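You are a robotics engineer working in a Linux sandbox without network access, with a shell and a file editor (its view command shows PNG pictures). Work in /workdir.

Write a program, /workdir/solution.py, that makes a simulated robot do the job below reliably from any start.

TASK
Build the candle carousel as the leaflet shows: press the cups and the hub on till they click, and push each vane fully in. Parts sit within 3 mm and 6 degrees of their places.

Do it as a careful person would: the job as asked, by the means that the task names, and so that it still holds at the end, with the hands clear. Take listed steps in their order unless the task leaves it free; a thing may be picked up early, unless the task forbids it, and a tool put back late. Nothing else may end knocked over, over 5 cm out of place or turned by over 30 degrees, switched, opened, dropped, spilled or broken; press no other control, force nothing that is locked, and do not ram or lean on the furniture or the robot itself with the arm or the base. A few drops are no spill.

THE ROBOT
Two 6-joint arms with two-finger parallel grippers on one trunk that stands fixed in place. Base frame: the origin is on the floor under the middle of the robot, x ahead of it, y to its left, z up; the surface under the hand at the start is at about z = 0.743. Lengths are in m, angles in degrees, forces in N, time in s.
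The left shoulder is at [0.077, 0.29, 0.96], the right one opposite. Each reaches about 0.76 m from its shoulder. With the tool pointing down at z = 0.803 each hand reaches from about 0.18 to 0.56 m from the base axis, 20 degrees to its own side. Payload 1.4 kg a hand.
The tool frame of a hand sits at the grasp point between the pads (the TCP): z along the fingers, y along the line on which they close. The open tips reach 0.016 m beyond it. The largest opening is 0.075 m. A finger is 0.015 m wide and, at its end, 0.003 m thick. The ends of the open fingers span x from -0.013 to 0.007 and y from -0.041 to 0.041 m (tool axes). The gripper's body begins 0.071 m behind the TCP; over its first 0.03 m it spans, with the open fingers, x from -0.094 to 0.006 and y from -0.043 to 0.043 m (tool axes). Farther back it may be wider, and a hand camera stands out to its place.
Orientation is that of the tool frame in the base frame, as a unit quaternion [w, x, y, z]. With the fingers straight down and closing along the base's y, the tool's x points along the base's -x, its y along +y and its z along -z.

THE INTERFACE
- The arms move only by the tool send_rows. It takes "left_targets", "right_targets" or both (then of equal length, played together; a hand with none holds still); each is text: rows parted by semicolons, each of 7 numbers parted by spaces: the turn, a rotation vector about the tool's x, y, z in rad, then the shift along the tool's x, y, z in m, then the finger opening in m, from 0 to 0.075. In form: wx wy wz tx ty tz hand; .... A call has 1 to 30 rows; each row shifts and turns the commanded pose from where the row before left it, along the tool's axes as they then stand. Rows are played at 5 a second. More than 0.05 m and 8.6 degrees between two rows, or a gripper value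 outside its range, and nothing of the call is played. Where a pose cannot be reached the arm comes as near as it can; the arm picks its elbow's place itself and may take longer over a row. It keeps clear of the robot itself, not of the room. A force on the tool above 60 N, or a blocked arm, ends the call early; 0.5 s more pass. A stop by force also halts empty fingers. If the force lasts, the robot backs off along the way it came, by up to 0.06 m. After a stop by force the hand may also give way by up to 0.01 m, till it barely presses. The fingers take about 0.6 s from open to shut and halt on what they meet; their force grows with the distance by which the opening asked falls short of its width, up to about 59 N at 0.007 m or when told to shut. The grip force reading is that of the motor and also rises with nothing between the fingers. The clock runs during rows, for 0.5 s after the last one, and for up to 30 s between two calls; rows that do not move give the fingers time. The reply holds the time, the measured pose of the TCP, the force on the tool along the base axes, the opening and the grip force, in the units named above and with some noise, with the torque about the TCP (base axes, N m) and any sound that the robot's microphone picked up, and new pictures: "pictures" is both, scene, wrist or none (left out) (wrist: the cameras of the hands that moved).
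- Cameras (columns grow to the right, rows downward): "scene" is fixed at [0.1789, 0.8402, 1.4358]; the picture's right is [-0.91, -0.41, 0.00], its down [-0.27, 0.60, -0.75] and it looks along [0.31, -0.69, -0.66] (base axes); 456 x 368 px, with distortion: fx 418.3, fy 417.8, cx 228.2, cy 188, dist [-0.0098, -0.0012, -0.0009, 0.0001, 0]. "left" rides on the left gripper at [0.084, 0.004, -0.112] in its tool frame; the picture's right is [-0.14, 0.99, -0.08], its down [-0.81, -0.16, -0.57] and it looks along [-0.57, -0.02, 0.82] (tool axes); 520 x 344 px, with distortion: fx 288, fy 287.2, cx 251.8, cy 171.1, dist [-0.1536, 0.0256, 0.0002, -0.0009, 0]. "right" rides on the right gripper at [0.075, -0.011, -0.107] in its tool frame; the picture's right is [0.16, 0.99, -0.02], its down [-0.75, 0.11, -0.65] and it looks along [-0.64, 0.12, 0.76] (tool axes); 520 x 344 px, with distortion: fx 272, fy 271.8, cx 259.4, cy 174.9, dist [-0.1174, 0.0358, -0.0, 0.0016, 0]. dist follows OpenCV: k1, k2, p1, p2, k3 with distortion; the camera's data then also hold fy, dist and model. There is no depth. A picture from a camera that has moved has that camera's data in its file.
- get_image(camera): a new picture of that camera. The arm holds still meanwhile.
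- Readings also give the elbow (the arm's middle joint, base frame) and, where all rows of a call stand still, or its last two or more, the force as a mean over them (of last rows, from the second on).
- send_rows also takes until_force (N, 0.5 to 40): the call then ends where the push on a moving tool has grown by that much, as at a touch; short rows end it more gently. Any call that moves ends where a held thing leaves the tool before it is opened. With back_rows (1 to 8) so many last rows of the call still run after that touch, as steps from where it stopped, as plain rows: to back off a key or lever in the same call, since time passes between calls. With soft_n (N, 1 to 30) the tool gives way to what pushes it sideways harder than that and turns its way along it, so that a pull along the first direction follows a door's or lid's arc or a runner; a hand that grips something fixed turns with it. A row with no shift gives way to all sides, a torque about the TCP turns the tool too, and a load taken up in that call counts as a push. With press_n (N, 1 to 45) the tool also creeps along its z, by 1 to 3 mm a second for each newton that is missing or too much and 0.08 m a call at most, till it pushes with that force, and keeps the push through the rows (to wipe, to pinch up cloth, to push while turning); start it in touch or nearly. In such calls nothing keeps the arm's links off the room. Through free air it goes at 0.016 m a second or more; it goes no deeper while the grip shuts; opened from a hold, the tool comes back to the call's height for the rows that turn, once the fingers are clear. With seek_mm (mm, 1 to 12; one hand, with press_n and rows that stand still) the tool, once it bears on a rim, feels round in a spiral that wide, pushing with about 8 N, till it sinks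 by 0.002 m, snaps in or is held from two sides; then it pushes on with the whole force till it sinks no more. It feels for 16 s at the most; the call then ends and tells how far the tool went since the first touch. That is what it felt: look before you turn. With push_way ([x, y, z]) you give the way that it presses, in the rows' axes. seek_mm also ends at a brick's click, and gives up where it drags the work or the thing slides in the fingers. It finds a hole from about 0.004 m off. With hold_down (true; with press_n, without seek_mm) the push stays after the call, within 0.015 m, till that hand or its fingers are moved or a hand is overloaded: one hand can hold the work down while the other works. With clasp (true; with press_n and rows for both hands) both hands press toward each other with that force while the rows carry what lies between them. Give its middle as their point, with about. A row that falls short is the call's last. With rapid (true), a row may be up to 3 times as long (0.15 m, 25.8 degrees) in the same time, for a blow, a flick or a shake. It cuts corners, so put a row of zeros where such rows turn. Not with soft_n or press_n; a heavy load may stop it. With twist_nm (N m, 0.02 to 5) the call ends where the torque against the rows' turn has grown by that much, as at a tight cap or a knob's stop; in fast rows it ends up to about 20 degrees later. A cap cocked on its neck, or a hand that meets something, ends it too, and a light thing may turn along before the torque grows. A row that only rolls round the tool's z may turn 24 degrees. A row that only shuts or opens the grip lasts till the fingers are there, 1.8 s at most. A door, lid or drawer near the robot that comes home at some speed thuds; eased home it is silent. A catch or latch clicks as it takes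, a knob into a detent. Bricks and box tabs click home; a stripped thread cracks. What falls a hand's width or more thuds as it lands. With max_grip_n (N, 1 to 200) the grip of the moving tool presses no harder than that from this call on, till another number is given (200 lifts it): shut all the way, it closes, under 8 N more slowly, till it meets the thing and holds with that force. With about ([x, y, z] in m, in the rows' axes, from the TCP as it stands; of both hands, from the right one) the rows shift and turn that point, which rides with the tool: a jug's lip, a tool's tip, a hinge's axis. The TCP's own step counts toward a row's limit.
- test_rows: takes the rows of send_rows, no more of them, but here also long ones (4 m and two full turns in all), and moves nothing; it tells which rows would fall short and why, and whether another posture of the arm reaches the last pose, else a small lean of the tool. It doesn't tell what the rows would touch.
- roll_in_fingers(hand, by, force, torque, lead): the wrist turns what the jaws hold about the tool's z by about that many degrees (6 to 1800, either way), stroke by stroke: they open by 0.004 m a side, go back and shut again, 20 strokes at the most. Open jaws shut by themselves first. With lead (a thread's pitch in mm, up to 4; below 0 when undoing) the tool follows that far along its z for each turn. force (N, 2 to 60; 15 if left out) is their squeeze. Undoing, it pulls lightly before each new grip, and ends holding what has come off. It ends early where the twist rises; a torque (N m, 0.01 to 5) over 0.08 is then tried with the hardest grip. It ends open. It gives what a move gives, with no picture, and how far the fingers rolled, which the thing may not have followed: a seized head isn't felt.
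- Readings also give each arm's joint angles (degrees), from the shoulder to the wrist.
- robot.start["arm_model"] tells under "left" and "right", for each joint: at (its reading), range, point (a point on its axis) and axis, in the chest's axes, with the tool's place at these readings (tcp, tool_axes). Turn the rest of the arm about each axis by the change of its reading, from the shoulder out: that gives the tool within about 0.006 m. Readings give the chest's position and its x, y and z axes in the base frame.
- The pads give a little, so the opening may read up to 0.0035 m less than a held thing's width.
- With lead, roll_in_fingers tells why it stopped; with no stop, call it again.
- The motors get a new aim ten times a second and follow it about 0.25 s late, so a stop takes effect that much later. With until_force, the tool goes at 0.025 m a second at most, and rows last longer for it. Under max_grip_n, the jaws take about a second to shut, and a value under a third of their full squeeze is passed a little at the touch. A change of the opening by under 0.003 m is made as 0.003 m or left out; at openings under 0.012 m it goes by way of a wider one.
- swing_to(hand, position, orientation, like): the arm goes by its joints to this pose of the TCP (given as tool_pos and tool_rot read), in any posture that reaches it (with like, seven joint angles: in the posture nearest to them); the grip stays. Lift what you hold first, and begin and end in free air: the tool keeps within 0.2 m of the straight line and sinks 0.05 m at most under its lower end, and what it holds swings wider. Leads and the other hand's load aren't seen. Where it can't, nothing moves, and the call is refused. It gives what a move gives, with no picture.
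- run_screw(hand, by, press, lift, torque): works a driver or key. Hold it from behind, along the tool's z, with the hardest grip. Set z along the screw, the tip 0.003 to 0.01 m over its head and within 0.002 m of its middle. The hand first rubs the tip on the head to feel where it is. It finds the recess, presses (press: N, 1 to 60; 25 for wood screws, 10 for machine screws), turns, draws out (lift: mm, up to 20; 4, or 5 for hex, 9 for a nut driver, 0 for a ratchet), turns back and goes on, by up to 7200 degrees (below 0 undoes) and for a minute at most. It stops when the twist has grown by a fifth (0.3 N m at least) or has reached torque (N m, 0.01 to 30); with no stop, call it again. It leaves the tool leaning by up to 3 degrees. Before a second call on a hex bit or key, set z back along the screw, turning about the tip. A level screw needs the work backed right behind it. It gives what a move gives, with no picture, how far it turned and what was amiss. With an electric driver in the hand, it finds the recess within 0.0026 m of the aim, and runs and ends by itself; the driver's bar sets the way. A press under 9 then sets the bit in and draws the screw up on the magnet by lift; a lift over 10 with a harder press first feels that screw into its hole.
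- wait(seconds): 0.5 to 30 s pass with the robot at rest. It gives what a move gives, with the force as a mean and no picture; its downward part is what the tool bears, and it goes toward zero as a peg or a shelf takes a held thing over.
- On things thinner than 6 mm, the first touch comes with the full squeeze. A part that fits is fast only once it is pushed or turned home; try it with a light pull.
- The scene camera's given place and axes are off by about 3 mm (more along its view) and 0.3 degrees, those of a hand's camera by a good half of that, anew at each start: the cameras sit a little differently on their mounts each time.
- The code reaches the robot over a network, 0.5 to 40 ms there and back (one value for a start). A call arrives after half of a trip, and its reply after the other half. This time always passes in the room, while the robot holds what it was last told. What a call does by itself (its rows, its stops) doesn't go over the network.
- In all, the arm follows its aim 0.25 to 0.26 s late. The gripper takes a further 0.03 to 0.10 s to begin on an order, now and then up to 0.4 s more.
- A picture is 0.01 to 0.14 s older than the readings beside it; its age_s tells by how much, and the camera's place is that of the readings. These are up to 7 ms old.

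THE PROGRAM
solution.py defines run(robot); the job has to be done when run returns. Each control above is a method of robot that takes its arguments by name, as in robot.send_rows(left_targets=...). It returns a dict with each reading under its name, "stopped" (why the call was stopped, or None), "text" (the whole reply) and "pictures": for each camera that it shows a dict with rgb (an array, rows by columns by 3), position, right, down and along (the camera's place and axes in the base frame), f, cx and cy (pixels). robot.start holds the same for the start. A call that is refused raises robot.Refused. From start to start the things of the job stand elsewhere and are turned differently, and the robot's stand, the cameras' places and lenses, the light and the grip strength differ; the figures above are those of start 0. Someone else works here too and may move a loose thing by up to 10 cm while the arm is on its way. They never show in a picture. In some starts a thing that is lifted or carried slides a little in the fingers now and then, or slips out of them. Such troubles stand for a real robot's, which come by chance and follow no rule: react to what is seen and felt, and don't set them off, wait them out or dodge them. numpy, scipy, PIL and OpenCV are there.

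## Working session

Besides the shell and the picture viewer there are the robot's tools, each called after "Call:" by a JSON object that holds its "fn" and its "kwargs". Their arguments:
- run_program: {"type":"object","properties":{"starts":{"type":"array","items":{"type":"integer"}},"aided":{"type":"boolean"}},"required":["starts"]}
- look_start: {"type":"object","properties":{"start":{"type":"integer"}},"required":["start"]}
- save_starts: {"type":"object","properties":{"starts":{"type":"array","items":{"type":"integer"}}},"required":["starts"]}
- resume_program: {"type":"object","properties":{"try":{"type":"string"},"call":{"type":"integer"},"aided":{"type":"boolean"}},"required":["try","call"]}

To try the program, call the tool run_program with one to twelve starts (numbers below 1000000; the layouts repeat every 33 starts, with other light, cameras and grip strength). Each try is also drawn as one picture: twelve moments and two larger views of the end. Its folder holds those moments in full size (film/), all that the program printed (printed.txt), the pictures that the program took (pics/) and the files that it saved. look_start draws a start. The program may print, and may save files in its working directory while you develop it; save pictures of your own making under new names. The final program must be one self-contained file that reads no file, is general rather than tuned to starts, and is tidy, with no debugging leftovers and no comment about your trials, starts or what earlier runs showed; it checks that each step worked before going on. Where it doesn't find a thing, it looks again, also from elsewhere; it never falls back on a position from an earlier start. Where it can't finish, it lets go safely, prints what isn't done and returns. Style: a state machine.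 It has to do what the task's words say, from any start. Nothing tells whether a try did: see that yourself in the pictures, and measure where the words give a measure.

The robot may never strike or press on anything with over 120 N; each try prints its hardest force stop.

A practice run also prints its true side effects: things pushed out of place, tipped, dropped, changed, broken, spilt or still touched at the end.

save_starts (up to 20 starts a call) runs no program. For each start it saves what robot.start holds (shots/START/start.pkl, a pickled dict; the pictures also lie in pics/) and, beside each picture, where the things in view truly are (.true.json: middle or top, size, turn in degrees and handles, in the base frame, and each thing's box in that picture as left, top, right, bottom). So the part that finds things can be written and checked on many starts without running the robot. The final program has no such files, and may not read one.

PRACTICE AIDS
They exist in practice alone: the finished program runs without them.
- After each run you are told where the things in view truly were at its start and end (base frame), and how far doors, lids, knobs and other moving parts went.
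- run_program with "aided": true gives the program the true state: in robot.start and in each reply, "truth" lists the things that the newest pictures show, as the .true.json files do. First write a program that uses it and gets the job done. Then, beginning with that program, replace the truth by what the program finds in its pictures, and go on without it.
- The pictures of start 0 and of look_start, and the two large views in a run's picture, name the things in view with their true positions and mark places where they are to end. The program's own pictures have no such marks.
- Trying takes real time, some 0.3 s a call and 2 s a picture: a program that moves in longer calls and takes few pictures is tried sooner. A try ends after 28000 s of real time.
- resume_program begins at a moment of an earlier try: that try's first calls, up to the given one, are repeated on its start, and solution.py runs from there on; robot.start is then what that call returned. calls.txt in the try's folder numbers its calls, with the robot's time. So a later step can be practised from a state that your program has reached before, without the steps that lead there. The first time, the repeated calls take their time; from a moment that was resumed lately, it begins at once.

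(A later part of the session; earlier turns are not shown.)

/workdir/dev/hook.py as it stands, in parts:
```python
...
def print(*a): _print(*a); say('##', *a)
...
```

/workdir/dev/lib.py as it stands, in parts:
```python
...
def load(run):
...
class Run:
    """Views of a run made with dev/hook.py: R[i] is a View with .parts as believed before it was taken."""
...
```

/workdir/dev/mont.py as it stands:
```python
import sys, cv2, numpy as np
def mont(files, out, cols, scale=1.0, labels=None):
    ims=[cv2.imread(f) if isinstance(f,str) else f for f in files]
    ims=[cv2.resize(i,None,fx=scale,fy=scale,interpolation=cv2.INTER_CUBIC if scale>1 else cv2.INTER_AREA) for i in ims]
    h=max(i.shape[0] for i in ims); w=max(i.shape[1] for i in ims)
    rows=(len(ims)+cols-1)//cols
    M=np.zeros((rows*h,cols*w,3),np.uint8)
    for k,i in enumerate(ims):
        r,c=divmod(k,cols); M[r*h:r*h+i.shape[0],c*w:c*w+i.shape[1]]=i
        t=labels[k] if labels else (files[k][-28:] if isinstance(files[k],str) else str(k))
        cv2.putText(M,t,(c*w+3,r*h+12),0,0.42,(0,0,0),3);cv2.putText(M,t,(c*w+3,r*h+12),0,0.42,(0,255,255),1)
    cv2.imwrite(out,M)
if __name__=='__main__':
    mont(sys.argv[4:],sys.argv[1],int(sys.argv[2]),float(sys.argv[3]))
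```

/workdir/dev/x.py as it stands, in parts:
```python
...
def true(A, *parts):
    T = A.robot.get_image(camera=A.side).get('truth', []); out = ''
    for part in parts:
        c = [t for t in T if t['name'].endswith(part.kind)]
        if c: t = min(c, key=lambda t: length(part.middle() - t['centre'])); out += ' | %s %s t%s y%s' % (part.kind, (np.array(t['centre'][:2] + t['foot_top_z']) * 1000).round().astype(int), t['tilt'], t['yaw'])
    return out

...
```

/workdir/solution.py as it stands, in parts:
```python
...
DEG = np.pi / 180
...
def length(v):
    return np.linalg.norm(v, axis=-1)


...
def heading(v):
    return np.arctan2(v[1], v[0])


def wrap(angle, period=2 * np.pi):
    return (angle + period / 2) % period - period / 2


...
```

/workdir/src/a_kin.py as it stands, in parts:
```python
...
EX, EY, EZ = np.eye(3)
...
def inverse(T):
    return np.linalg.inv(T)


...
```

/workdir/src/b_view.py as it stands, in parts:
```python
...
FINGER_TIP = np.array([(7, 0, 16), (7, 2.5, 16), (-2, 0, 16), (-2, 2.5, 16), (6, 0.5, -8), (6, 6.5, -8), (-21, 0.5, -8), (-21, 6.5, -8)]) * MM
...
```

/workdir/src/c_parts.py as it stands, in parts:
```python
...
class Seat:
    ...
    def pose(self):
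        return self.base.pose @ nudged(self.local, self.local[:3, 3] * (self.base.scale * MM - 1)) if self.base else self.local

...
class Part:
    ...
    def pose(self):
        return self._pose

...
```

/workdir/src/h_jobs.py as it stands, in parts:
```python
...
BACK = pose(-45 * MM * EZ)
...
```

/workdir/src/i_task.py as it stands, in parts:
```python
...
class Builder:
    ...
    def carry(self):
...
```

```bash
cd /workdir; grep -v "fit " runs/041_start71/dev.txt | sed -E "s/'size'[^)]*\)//; s/'foot_top_z'.*//; s/array//" | cut -c1-250
```

```text
TEST {'x': 53, 'lean': 20, 'below': 9} 25.846191328195573
  approach t1326 c14 miss [-0.1 -0.5 -0.5]
    12 27.599999999999998 12.6
    18 27.2 16.4
    24 27.2 20.4
    30 27.2 31.9
    36 27.2 31.3
    44 27.2 42.6
    200 12.8 48.4
   !! 1348.6 {'heard': 'thud, thud'}
RAKE 25.0 0.075
  approach t1366 c41 miss [ 1.9 -0.2  1.9]
before view 6 t1366.5 width 24.4 None {'centre': ([617., 329., 756.]), , 'yaw': -103.0, 'tilt': 0, 
raked view 7 t1373.6 width 24.4 None {'centre': ([556., 345., 756.]), , 'yaw': -116.0, 'tilt': 0, 
TEST {'x': 53, 'lean': 0, 'below': 6} 7.430155418368917
  approach t1388 c61 miss [ 0.5 -0.2 -0.5]
    12 25.6 9.5
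    18 25.6 15.1
    24 25.2 20.5
    30 25.2 31.7
    36 25.2 31.4
    44 25.2 42.8
    200 24.8 53.5
   !! 1410.4 {'heard': 'thud'}
RAKE 40.0 0.135
  approach t1426 c85 miss [ 0.1  0.4 -0.3]
before view 14 t1426.7 width 24.0 None {'centre': ([677., 315., 756.]), , 'yaw': -103.0, 'tilt': 0, 
raked view 15 t1436.2 width 24.0 None {'centre': ([556., 345., 756.]), , 'yaw': -116.0, 'tilt': 0, 
TEST {'x': 53, 'lean': 0, 'below': 9} 7.5636147762332415
  approach t1450 c103 miss [ 0.1 -0.3  0.2]
    12 25.6 13.6
    18 25.2 16.3
    24 25.2 21.0
    30 25.2 32.0
    36 25.2 31.7
    44 25.2 42.5
    200 24.8 54.2
   !! 1473.8 {'heard': 'thud'}
TEST {'x': 70, 'lean': 30, 'below': 8} 16.56595478306022
  approach t1491 c131 miss [-2.  -0.7 -1.2]
    12 34.8 14.6
    18 34.8 14.1
    24 34.8 20.4
    30 34.4 31.3
    36 34.4 31.1
   !! 1502.5 {'stopped in row 2 (left hand)': 'the held thing left the tool; the commanded pose is now the measured one'}
    44 0.0 40.6
RAKE 40.0 0.085
  approach t1518 c154 miss [0.5 0.6 0.4]
before view 25 t1519.0 width 23.6 None {'centre': ([648., 457., 756.]), , 'yaw': -103.0, 'tilt': 0, 
raked view 26 t1526.5 width 23.6 None {'centre': ([576., 475., 756.]), , 'yaw': -117.0, 'tilt': 0, 
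TEST {'x': 40, 'lean': 15, 'below': 8} -0.1478213194417424
  approach t1538 c171 miss [0.7 0.3 0.1]
    12 21.6 10.1
    18 21.2 15.5
    24 21.2 21.1
    30 21.2 31.5
    36 21.2 31.4
    44 20.8 42.8
    200 20.8 52.9
   !! 1560.8 {'heard': 'thud, thud'}
```

```bash
cd /workdir; awk '/JOB .* vane/{f=1} f' runs/036_start80/dev.txt | grep -vE "fit (confirm|check_hold|find|likeness)|approach|lift" | uniq | sed -E 's/ +/ /g' | head -120 | cut -c1-170
```

```text
choose t1455 c1127 JOB carry left vane [517.7 255. 767.3] -> [417.3 -80.8 980.8] pitch 10 cost 0.7
 grasp t1477 c1141 width 28.1 of 30.2
 carry t1486 c1146 hold [-0.9 1.2 0.2] [-0.5 -0.6 -0.1]
 turn hub -0.0
 fit sight [248, 249] hub 0.93 [-0.2 -0. 0.5] [-0. -0. 0.1]
 sight t1493 c1151 rel [49.8 -0.7 -0.9] [ 0.5 -0.3 0. ]
 fit measure [250, 251] hub 0.91 [-0.5 -0.7 -0.2] [-0. 0. 0.] vane 0.57 [0.8 0.6 1.1] [ 0.5 -0.2 0.2]
 seen rel [31. -0.8 1.4] [-0.4 0.4 0.2]
 fit measure [252, 253] hub 0.91 [ 0.2 -0.2 -0.1] [-0. 0. -0.1] vane 0.59 [ 0.1 -0.1 0.2] [ 0.2 -0.3 0. ]
 seen rel [25.3 0.9 0.6] [-0.1 0.4 -0.1]
 align t1501 c1164 rel [23.7 -0.1 -0.1] [-0.1 0.2 0.1]
 true vanes 180:13.0
 fit measure [254, 255] hub 0.87 [ 0.7 -0. -0. ] [-0. -0. -0.3] vane 0.56 [-0. 0.4 -0.2] [-0.4 0.6 -0.2]
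 seen rel [14.4 0.3 -0.6] [ 0.4 -0.2 0.6]
 true vanes 179:-0.0
 fit measure [256, 257] hub 0.87 [1.9 0.2 0.3] [0. 0. 0.1] vane 0.56 [-0.2 -0.4 0.1] [-0.1 -0.8 -0.2]
 seen rel [ 2. 0. -0.3] [-0.1 0.3 -0.8]
 insert_vane t1510 c1175 rel [ 2.2 0.2 -0.1] [ 0. 0.1 -0.3]
 release t1514 c1177 
 true vanes 179:1.0
 fit measure [258, 259] hub 0.88 [-1.7 -0.3 -0.2] [-0. 0. 0.] vane 0.58 [-3.2 -0.6 -0.4] [-0.2 -1.8 -0.6]
 seen rel [ 1.5 0.1 -0.2] [ 0.2 1.1 -1.5]
## A vane is fitted.
 inspect t1515 c1181 
choose t1515 c1181 JOB rake left vane [585.1 259. 767.4] -> [515.2 255. 767.4] pitch 25 cost 0.4
 true vanes 179:1.0
 rake t1541 c1197 
 release t1543 c1198 
 true vanes 179:1.0
 review t1551 c1203 
choose t1551 c1203 JOB slide right hub [433.3 -81.1 967.3] -> [433.3 -81.1 967.3] turn 45 pitch 30 cost 0.0
 true vanes 179:1.0
 grasp t1568 c1214 width 21.4 of 22.1
 slide t1573 c1216 
 release t1577 c1218 
 true vanes -137:1.2
 turn hub -0.1
 review t1583 c1223 
choose t1583 c1223 JOB carry left vane [525.5 245.8 766.5] -> [416.9 -76.6 980.8] pitch 10 cost 1.0
 true vanes -137:1.2
 grasp t1604 c1235 width 27.4 of 30.2
 true vanes -137:1.2
 carry t1615 c1240 hold [ 0.7 0.5 -1.4] [ 0.2 -0.9 -0.6]
 true vanes -137:1.2
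 turn hub 0.1
 fit sight [273, 274] hub 0.88 [-0.2 0.1 0.3] [ 0. -0. -0.]
 sight t1620 c1245 rel [52.7 -0.4 -0.7] [-0.1 -0.5 0.6]
 true vanes -137:1.2
 fit measure [275, 276] hub 0.88 [-0.7 -0.9 -0.3] [ 0. -0. 0.1] vane 0.55 [1. 1.1 1.1] [ 0.3 -0. 0.3]
 seen rel [30.8 -0.4 2.1] [-0.4 0.3 0.1]
 true vanes -137:1.2
 fit measure [277, 278] hub 0.88 [ 0.3 -0.1 -0. ] [-0. -0. -0.1] vane 0.54 [-0.4 -0.3 0. ] [-0. -0. -0.2]
 seen rel [25.4 1.3 0.4] [ 0.1 0.1 -0.2]
 align t1632 c1263 rel [23.3 -0.1 0.1] [-0.1 -0. 0.1]
 true vanes -137:1.2 164:15.0
 fit measure [279, 280] hub 0.83 [-0.1 -0.3 -0.1] [-0. -0. 0.] vane 0.50 [-0.5 -1.1 -1.4] [-0.3 1.4 -1.2]
 seen rel [16. 0.5 -2.7] [ 0.6 -2. -0.3]
 true vanes -134:1.1 165:1.2
 fit measure [281, 282] hub 0.82 [ 2.9 -1.7 0.2] [-0. -0. -0.1] vane 0.50 [0.1 0.8 1.1] [-0.5 -1.3 0.9]
 seen rel [ 3.9 0.5 -0.4] [ 0.3 0.8 -0. ]
 insert_vane t1641 c1273 rel [ 3.9 0.5 -0.4] [ 0.3 0.8 -0. ]
## The vane did not go home; trying again.
 back_out t1646 c1274 
 true vanes -136:1.1
 turn hub 0.5
 fit sight [283, 284] hub 0.90 [-0.5 0.4 0.2] [ 0. -0. -0.1]
 sight t1651 c1279 rel [47.5 0.8 -0.2] [0.4 1.1 0. ]
 true vanes -136:1.1
 fit measure [285, 286] hub 0.91 [ 0.1 -0.3 -0.4] [ 0. -0. 0.2] vane 0.63 [-0.1 -0.1 0.9] [ 0.1 -0.5 0.1]
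 seen rel [33.7 -0.1 1.8] [-0.2 0.3 -0.4]
 true vanes -136:1.1
 fit measure [287, 288] hub 0.92 [ 0.2 -0.1 -0.1] [-0. -0. -0.2] vane 0.62 [-0.3 0. 0. ] [ 0. 0. -0.]
 seen rel [26.4 -0.4 -0.2] [-0. -0.1 0.1]
 align t1661 c1294 rel [23. -0.4 0.4] [-0.1 0.2 -0. ]
 true vanes -135:0.4
 fit measure [289, 290] hub 0.92 [ 3.2 -1.1 0.3] [-0. -0. 0.] vane 0.64 [ 0.3 -0. -0.4] [ 0.2 -0.5 0.1]
 seen rel [21.3 -0.3 -2. ] [-0.1 -0.4 -0.1]
 insert_vane t1664 c1299 rel [21.3 -0.3 -2. ] [-0.1 -0.4 -0.1]
## The vane did not go home; trying again.
 back_out t1668 c1300 
 true vanes -136:1.1
 turn hub 0.3
 fit sight [291, 292] hub 0.89 [-0.7 0.1 0.3] [ 0. -0. -0.1]
 sight t1674 c1305 rel [48.4 -0.2 -2.3] [ 0.6 -1.3 -0.2]
 true vanes -136:1.1
 fit measure [293, 294] hub 0.88 [ 0. -0.1 -0.3] [-0. 0. -0.1] vane 0.62 [-0.3 0.2 0.7] [ 0.1 -0.1 0.1]
 seen rel [32.8 1.3 0.8] [-0.1 -0.1 0. ]
 true vanes -136:1.1
 fit measure [295, 296] hub 0.83 [-0.2 0.3 0.1] [-0. -0. -0.] vane 0.60 [ 0.1 -0. -0. ] [ 0.5 -0.1 0.1]
 seen rel [25.8 -0.2 -1.5] [-0.5 -0.2 0.2]
 align t1685 c1322 rel [23.7 0.7 -0. ] [-0. -0.1 -0. ]
 true vanes -136:1.1 164:15.0
 fit measure [297, 298] hub 0.70 [ 0.5 -0.2 -0.2] [ 0. 0. -0.] vane 0.60 [-0.7 -0.5 -0.8] [-0.4 0.6 -0.6]
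 seen rel [15. -0.2 -1.1] [ 0.5 -0.6 -0.3]
 true vanes -135:0.4 165:-0.8
 fit measure [299, 300] hub 0.69 [ 2.6 -1.2 0.2] [ 0. 0. -0.2] vane 0.55 [ 0.3 -0.1 -0.9] [-0.4 0.6 -0.2]
 seen rel [ 1.3 0.3 -2.1] [ 0.7 -0.7 0.2]
 insert_vane t1694 c1333 rel [ 2. -1.3 -1.2] [ 0.4 -0.5 0.4]
 release t1698 c1335 
 true vanes -136:1.1 164:0.4
 fit measure [301, 302] hub 0.80 [-1.7 1.1 -0.3] [-0. -0. 0.5] vane 0.58 [-3.1 0.3 -1.2] [-0.8 -1.3 -0.5]
 seen rel [ 1.1 0.3 -1.3] [ 0.4 0.7 -1.7]
## A vane is fitted.
 inspect t1700 c1339 
choose t1700 c1339 JOB rake left vane [653.3 262.9 767.2] -> [513.5 254.8 767.2] pitch 40 cost 0.7
 true vanes -136:1.1 164:0.4
 rake t1726 c1355 
 release t1728 c1356 
 true vanes -136:1.1 164:0.4
## Setback in 'review': a vane is not where it was
 recover t1740 c1364 
 true vanes -136:1.1 164:0.4
 search t1758 c1376 parts 20
choose t1758 c1376 JOB slide right hub [432.9 -81.2 966.5] -> [432.9 -81.2 966.5] turn 45 pitch 29 cost 0.3
 true vanes -136:1.1 164:0.4
 grasp t1779 c1388 width 21.1 of 22.1
 slide t1784 c1390 
 release t1788 c1392 
 true vanes -151:1.6 -91:2.0
 turn hub -0.3
```

```bash
cd /workdir && cat > dev/tv.py <<'E'
import sys,re
for run in sys.argv[1:]:
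    print('==',run); last=None; acc=[]
    for l in open(f'/workdir/runs/{run}/dev.txt'):
        if 'true vanes' in l:
            cur=l.split('vanes')[1].replace('hub','').strip()
            if cur!=last: print(' '.join(acc[-7:]),'=>',cur); acc=[]
            last=cur
        elif 'JOB' in l: w=l.split('JOB')[1].split(); acc.append('|'+w[0]+':'+w[2])
        elif re.match(r'  [a-z]',l) and l.split()[0] not in ('approach','grasp','lift','review','inspect','slide','rake'): acc.append(l.split()[0])
E
python dev/tv.py 036_start80 036_start86 036_start98 | cut -c1-150 | tail -n +11
```

```text
sight align => -136:1.1 164:15.0
 => -135:0.4 165:-0.8
insert_vane release => -136:1.1 164:0.4
|rake:vane release recover search |slide:hub release => -151:1.6 -91:2.0
|carry:vane carry sight align => -151:1.6 -91:2.0 149:14.2
 => -150:0.7 -91:3.0 150:-0.2
insert_vane release => -152:1.1 -92:2.0 148:0.9
|slide:hub release => -152:4.2 -93:1.0 -32:1.4
|rake:vane release |carry:vane carry sight align => -151:4.7 -92:1.0 -32:1.4 148:13.0
 => -150:4.3 -91:2.0 -32:2.2 149:-0.5
 => -151:5.2 -91:2.0 -32:2.2 149:-0.5
insert_vane release => -152:5.6 -92:1.0 -32:1.4 148:0.9
|slide:hub release => -152:1.1 -92:9.0 -32:0.9 28:2.0
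|rake:vane release |carry:vane carry sight align => -152:1.1 -92:9.0 -32:0.9 28:1.1 149:13.4
 => -150:1.2 -91:10.0 -32:2.2 27:1.5 149:-1.0
insert_vane release => -150:0.7 -92:9.0 -32:0.9 28:1.1 149:0.3
|slide:hub release => -152:0.6 -92:-0.0 -31:8.9 28:1.1 88:2.0
== 036_start86
insert press release |carry:vane carry sight align => -171:12.6
 => -171:-0.5
insert_vane release => -172:1.5
recover search |carry:vane recover search |slide:hub release => -141:2.8
|carry:vane carry sight align => -141:3.4 160:13.8
 => -140:4.0 160:-0.5
insert_vane release => -141:3.4 159:1.1
|slide:hub release => -126:3.1 -66:7.1
|carry:vane carry sight align => -125:3.4 -65:6.6 175:14.0
 => -123:4.5 -64:8.4 176:-1.1
insert_vane release => -125:4.2 -64:7.1 175:1.0
|slide:hub release => -155:6.6 -95:7.0 -35:7.0
release |rake:vane release |carry:vane carry sight align => -155:6.6 -94:6.9 -35:7.8 145:12.8
 => -154:9.3 -94:7.9 -35:9.2 146:-0.8
insert_vane release => -155:12.0 -95:7.0 -35:7.8 145:1.2
|slide:hub release => -125:4.8 -5:12.0 55:8.4
|carry:vane carry sight align => -124:3.6 -5:13.0 54:8.9 175:17.0
insert_vane back_out => -125:4.8 -5:12.0 55:8.4
sight align => -125:4.8 -5:12.0 55:8.4 176:13.0
 => -124:3.6 -5:13.0 54:8.9 176:-1.1
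insert_vane release => -125:4.8 -5:12.0 55:8.4 175:1.0
|slide:hub release => -170:1.8 -109:5.8 10:14.0 70:8.1
== 036_start98
insert press release |carry:vane carry sight align => -151:15.3
 => -150:-0.4
insert_vane release => -151:1.4
release |rake:vane release |carry:vane carry sight align => -151:2.7 150:14.0
 => -149:5.1 151:0.0
insert_vane release => -150:4.6 150:1.0
|rake:vane release |slide:hub release => -135:0.2 -75:5.5
|carry:vane carry sight align => -134:0.2 -74:7.0 166:18.6
insert_vane back_out => -135:1.6 -75:6.4
sight align => -133:0.9 -74:7.9 165:18.8
insert_vane back_out => -135:1.6 -76:7.4
sight align => -135:1.6 -76:7.4 166:13.5
 => -133:1.7 -74:8.9 167:-0.3
insert_vane release => -134:1.6 -75:7.7 166:1.1
|slide:hub release => -149:0.1 -89:1.1 -29:7.2
|rake:vane release |slide:hub release => -119:0.5 -59:1.5 1:8.1
|carry:vane carry sight align => -179:12.1 -119:0.5 -59:1.5 1:8.1
 => -178:0.2 -117:1.3 -57:3.1 2:9.2
 => -178:0.2 -117:1.3 -57:3.1 1:9.1
insert_vane release => -178:2.2 -118:2.3 -59:2.9 1:8.1
|rake:vane release |slide:hub release => -133:2.3 -72:1.2 -13:2.8 47:9.4
|carry:vane carry sight align => -133:2.3 -72:1.2 -13:2.8 47:9.4 167:14.2
 => -133:3.8 -73:2.2 -14:3.0 46:8.7 167:-0.1
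insert_vane release => -133:5.2 -73:1.9 -14:3.0 46:8.7 167:0.9
|slide:hub release => -164:0.7 -104:5.2 -43:2.3 16:2.9 76:10.3
```

```bash
cd /workdir && ls runs/036_start86/film start0/pics; python -c "
import json;d=json.load(open('shots/0/pics/000_scene.true.json'));print([k for k in d]);print(set(k for t in d['things'] for k in t)); print({k:v for k,v in d.items() if k!='things'})"; ls runs | tr '\n' ' ' | cut -c1-1500
```

```text
runs/036_start86/film:
00_0s.png
01_46s.png
02_96s.png
03_184s.png
04_289s.png
05_444s.png
06_717s.png
07_892s.png
08_1102s.png
09_1360s.png
10_1677s.png
11_2056s.png

start0/pics:
000_left.json
000_left.png
000_right.json
000_right.png
000_scene.json
000_scene.png
['time_s', 'things']
{'yaw', 'box', 'foot_top_z', 'name', 'centre', 'tilt', 'size'}
{'time_s': 0.0}
002_start1 004_start0 005_start0 006_start0 007_start0 007_start4 007_start7 008_start7 009_start4 010_start0 011_start0 012_start0 012_start1 012_start2 012_start3 012_start5 012_start6 012_start8 012_start9 014_start8 015_start9 016_start9 017_start9 018_start9 019_start9 020_start1 020_start2 020_start3 021_start1 021_start2 021_start3 022_start9 023_start1 023_start9 024_start9 025_start0 025_start1 025_start3 026_start3 027_start3 028_start3 029_start3 030_start3 031_start3 032_start0 032_start1 032_start2 032_start3 032_start9 033_start9 034_start43 034_start44 034_start45 034_start46 034_start47 034_start48 034_start49 034_start50 034_start51 034_start52 034_start53 034_start54 035_start41 035_start44 036_start68 036_start71 036_start74 036_start79 036_start80 036_start86 036_start91 036_start98 037_start71 038_start71 039_start71 040_start71 041_start71 
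```

View /workdir/runs/036_start86/film.png

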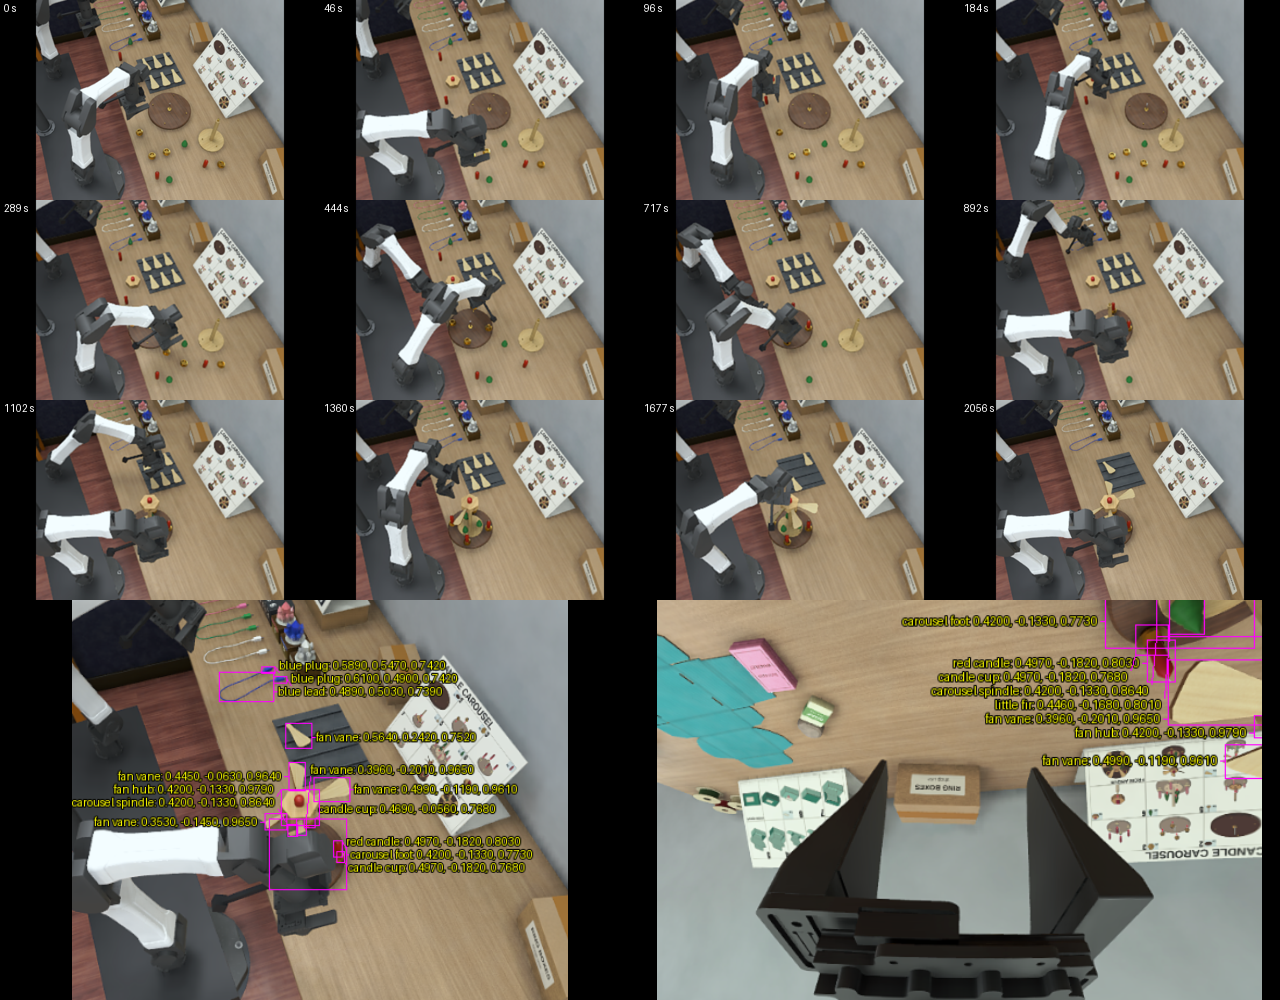

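```bash
cd /workdir/dev && cat > r2.py <<'E'
from lib import *
for s in (80,86,98):
    R=Run(f'036_start{s}'); k=R.S['scale']; print(s,k)
    last=None
    for i in range(len(R)-130,len(R),1):
        T=R.meta[i]['truth']; T=T.get('things') if isinstance(T,dict) else T
        S=[t for t in T if 'spindle' in t['name']]
        if not S: continue
        c=np.array(S[0]['centre'])*1000
        V=[(np.array(t['centre'])*1000-c,t) for t in T if 'vane' in t['name'] and t['centre'][2]>0.9 and length(np.array(t['centre'][:2])*1000-c[:2])<85]
        o=' | '.join('%4.0f r%4.1f z%3.0f t%s dy%.0f h%.0f'%(heading(v)/DEG,length(v[:2])-65.6*k,v[2],t['tilt'],wrap(t['yaw']*DEG-heading(v))/DEG,np.diff(t['foot_top_z'])[0]*1000) for v,t in sorted(V,key=lambda x:wrap(heading(x[0])-S[0]['yaw']*DEG)))
        if o!=last and i%3==0: print(i,S[0]['tilt'],o); last=o
E
OMP_NUM_THREADS=1 python r2.py | awk 'NR%2==1' | cut -c1-200; tail -40 ../runs/028_start3/solution.py | cut -c1-260; cut -c1-200 ../runs/028_start3/printed.txt | tail -30
```

```text
80 1.006630132064198
297 0  164 r15.0 z103 t35 dy-0 h29 | -136 r 1.1 z101 t35 dy-0 h33
303 0  164 r 0.4 z101 t35 dy-0 h33 | -136 r 1.1 z101 t35 dy-0 h33
327 0  149 r14.2 z103 t35 dy-0 h29 | -151 r 1.6 z101 t35 dy-1 h33 |  -91 r 2.0 z101 t35 dy-1 h33
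333 0  148 r 0.9 z101 t35 dy-0 h33 | -152 r 1.1 z101 t35 dy-0 h33 |  -92 r 2.0 z101 t35 dy-0 h33
354 1  149 r-0.5 z103 t35 dy0 h29 | -150 r 4.3 z101 t34 dy-2 h33 |  -91 r 2.0 z101 t35 dy-1 h34 |  -32 r 2.2 z101 t35 dy-0 h34
360 0 -152 r 1.1 z101 t35 dy-0 h33 |  -92 r 9.0 z100 t35 dy-0 h36 |  -32 r 0.9 z101 t35 dy-0 h33 |   28 r 2.0 z101 t35 dy-0 h33
384 0  149 r 0.3 z101 t35 dy-0 h33 | -150 r 0.7 z101 t35 dy-1 h33 |  -92 r 9.0 z100 t35 dy-0 h36 |  -32 r 0.9 z101 t35 dy1 h33 |   28 r 1.1 z101 t35 dy1 h33
86 1.0102309323111363
264 0  160 r13.8 z103 t35 dy-1 h29 | -141 r 3.4 z101 t35 dy-0 h34
273 0 -126 r 3.1 z101 t35 dy0 h34 |  -66 r 7.1 z100 t35 dy-0 h35
288 0  175 r 1.0 z101 t35 dy0 h33 | -125 r 4.2 z101 t35 dy-0 h34 |  -64 r 7.1 z100 t35 dy-1 h35
315 0  145 r12.8 z102 t35 dy1 h30 | -155 r 6.6 z100 t35 dy-0 h35 |  -94 r 6.9 z100 t35 dy-1 h35 |  -35 r 7.8 z100 t35 dy-0 h35
321 0  145 r 1.2 z101 t35 dy0 h33 | -155 r12.0 z 98 t35 dy0 h39 |  -95 r 7.0 z100 t35 dy-0 h35 |  -35 r 7.8 z100 t35 dy-0 h35
336 1  175 r17.0 z103 t35 dy-0 h29 | -124 r 3.6 z101 t34 dy-1 h33 |   -5 r13.0 z 98 t35 dy-1 h39 |   54 r 8.9 z100 t36 dy1 h36
345 1  176 r-1.1 z104 t34 dy0 h29 | -124 r 3.6 z101 t34 dy-1 h33 |   -5 r13.0 z 97 t35 dy-1 h40 |   54 r 8.9 z100 t36 dy1 h36
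351 0 -170 r 1.8 z101 t35 dy-0 h33 | -109 r 5.8 z101 t35 dy-1 h35 |   10 r14.0 z 97 t35 dy-1 h42 |   70 r 8.1 z100 t35 dy-0 h36
258 0  150 r 1.0 z100 t35 dy0 h32 | -150 r 4.6 z 99 t35 dy-0 h33
276 1  166 r18.6 z 99 t35 dy-1 h29 | -134 r 0.2 z100 t34 dy-1 h31 |  -74 r 7.0 z 98 t34 dy-2 h34
285 1  165 r18.8 z100 t35 dy-1 h31 | -133 r 0.9 z 99 t34 dy-3 h31 |  -74 r 7.9 z 98 t34 dy-2 h35
294 0  166 r13.5 z101 t35 dy-1 h28 | -135 r 1.6 z 99 t35 dy0 h33 |  -76 r 7.4 z 98 t35 dy-0 h35
303 0 -149 r 0.1 z100 t35 dy0 h32 |  -89 r 1.1 z100 t35 dy0 h32 |  -29 r 7.2 z 99 t35 dy-1 h34
324 1 -178 r 0.2 z101 t35 dy0 h28 | -117 r 1.3 z 99 t34 dy-2 h32 |  -57 r 3.1 z 98 t35 dy-2 h34 |    2 r 9.2 z 96 t36 dy-1 h37
336 0 -133 r 2.3 z100 t35 dy0 h32 |  -72 r 1.2 z100 t35 dy-1 h32 |  -13 r 2.8 z100 t35 dy-0 h32 |   47 r 9.4 z 99 t35 dy-1 h35
351 0 -133 r 5.2 z 99 t35 dy-1 h33 |  -73 r 1.9 z100 t35 dy-1 h32 |  -14 r 3.0 z100 t35 dy-0 h32 |   46 r 8.7 z 99 t35 dy-0 h35 |  167 r 0.9 z100 t35 dy-1 h32
    foot.pose = pose((*foot.place[:2], B.table), EZ * heading(foot.pose[:, 0])); B.rest(A); vs = []
    for A in B.arms: A.opening = WIDE_OPEN; B.move(A, B.viewpoint(A, foot.place[None] + EZ * 0.1, (), 0.2, 45 * DEG)); vs.append(A.look()); B.rest(A)
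    fit({foot: freedoms((3, 3, 1))}, vs, B.parts); find_turn(foot, vs, B.parts[1:]); say(fit({foot: freedoms((1, 1, 1), (0, 0, 2))}, vs, B.parts), foot.place)
def resume(robot, run):
    S = pickle.load(open(f'/workdir/runs/{run}/dev.pkl', 'rb')); robot.start['pictures'] = {s: robot.get_image(camera=s)['pictures'][s] for s in SIDES}; B = Bench(robot)
    for A in B.arms: A.calibration.adopt(S['cals'][A.side])
    B.parts = [Part(*p) for p in S['parts']]; B.table = B.parts[0].place[2]; B.scale = B.parts[0].scale
    return B
def vane_grasp(v, x, lean, slant=0, depth=9):
    return v.pose @ pose(EX * x * MM * v.scale) @ turn(EX, slant) @ hand_pose((0, 0, 0), np.pi, lean) @ pose((0, 0, -depth * MM))
def slot_pose(hub, i):
    T = SLOTS[i].copy(); T[:3, 3] *= MM * hub.scale; return hub.pose @ T
def run(robot):
    B = resume(robot, '026_start3'); L, R = B.arms; hub = B.all('hub')[0]; sp = B.all('spindle')[0]
    try:
        v = max(B.all('vane'), key=lambda v: v.place[2]); L.opening = 0.045; i = 3
        def st(tag):
            D = inverse(slot_pose(hub, i)) @ v.pose; say('  ', tag, (D[:3, 3] * 1000).round(1), (rotvec_of(D) / DEG).round(1), 'F', (L.force @ slot_pose(hub, i)[:3, :3]).round(1), 'w', L.width, true(L, v, sp))
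        L.glide(L.tool @ pose((0, 0, -0.05))); B.rest(R); B.rest(L); R.fingers(0.04)
        G = hand_pose(hub.place - EZ * 0.06, R.bearing(hub.place) + 35 * DEG, 88 * DEG) @ pose((0.003, 0, -0.006)); say(B.space(R).gap(G))
        B.move(R, G @ pose((0, 0, -0.04))); R.settle(G); R.fingers(0); say(R.width)
        L.fingers(0.03); S = slot_pose(hub, i); G = vane_grasp(v, 80, 90 * DEG) @ turn(EZ, 90 * DEG); say(B.space(L).gap(G), L.calibration.posture(G)[0] / DEG)
        B.move(L, nudged(G, S[:3, 0] * 0.04)); L.settle(G); L.fingers(0); a = R.angles; b = L.angles
        try:
          for f in (0, 2, 4, 6, 8, 10, 12, 14, 16, 18, 20, 16, 12, 8, 4, 0):
            R.drive([a + R.bend(S[:3, 0] * f, S[:3, 3])]); L.drive([b + L.bend(-S[:3, 0] * f)] * 2)
            st(f)
        except Setback as e: say(e); L.relax(); R.relax()
        L.fingers(0.03); L.glide(nudged(G, S[:3, 0] * 0.04)); R.fingers(0.04); R.glide(R.tool @ pose((0, 0, -0.04))); st('free'); say(R.look().number); B.rest(R); B.rest(L)
        for slant in (15, 25):
            v = min((v for v in B.all('vane') if v.place[2] < 0.8 and v.place[1] > 0.3), key=lambda v: v.place[0])
            G = lambda: vane_grasp(v, 45, 20 * DEG, -slant * DEG, 8); say(L.calibration.posture(G())[0] / DEG, B.space(L).load(0.036).gap(G()), G()[:3, 2])
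            pick(B, L, v, G, 0.036, 0); T = L.tool; say(true(L, v)); L.glide(nudged(T, EZ * 0.04)); say(true(L, v), L.width); L.stay(25); say(true(L, v), L.width); inhand(B, L)
            L.settle(T); L.held = None; L.fingers(0.036); L.glide(L.tool @ pose((0, 0, -0.04))); say(true(L, v))
        G = hand_pose(v.point((0.053, 0, 0.002)), heading(v.pose[:, 1]), 45 * DEG) @ pose((-0.007, 0, -0.016))
        B.move(L, nudged(G, EZ * 0.03)); L.settle(nudged(G, EZ * 0.003)); L.glide(G, force=-EZ * 2)
        for d in (0.02, 0.04, 0.06): L.glide(nudged(G, -v.pose[:3, 1] * d), 0.005, force=-EZ * 2); say('drag', d, L.force, true(L, v))
        L.look(); L.glide(nudged(L.tool, EZ * 0.04)); say(true(L, v))
    except Setback as e: say(e)
    finally: save(B.arms, parts=[(p.kind, p.pose, p.scale) for p in B.parts])
```

```bash
cd /workdir/dev && cat > r3.py <<'E'
from lib import *
R=Run('041_start71'); frame=pickle.load(open('/workdir/runs/036_start71/state_1024.pkl','rb'))['rails'][0]
for a,b in ((6,7),(14,15),(25,26)):
    A=R.meta[a]['tool']; Bk=R.meta[b]['tool']@inverse(BACK)
    print((carry(Bk,FINGER_TIP[0])-carry(A,FINGER_TIP[0]))@frame[:3,:3]*1000)
    for i,T in ((a,A),(b,Bk)):
        tt=R.meta[i]['truth']; tt=tt.get('things') if isinstance(tt,dict) else tt
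        t=min((t for t in tt if 'vane' in t['name']),key=lambda t:length(np.array(t['centre'])-T[:3,3])); P=pose(t['centre'],EZ*t['yaw']*DEG)
        print('   tips in vane',carry(inverse(P)@T,FINGER_TIP[0]+np.outer((1,-1),EY)*0.012).ravel()*1000)
E
OMP_NUM_THREADS=1 python r3.py
```

```text
[ -3.09 -74.93   7.92]
   tips in vane [-4.42 25.14 -7.85 19.58 24.95 -7.86]
   tips in vane [-8.94 11.51  0.2  14.47 16.8  -0.06]
[  -2.48 -136.44    4.46]
   tips in vane [-4.41 26.87 -4.79 19.59 26.64 -4.78]
   tips in vane [-9.   13.39 -0.28 14.42 18.61 -0.38]
[ -2.02 -87.25   5.44]
   tips in vane [-4.41 27.27 -5.47 19.58 27.08 -5.5 ]
   tips in vane [-8.95 12.55  0.06 14.43 17.99 -0.14]
```

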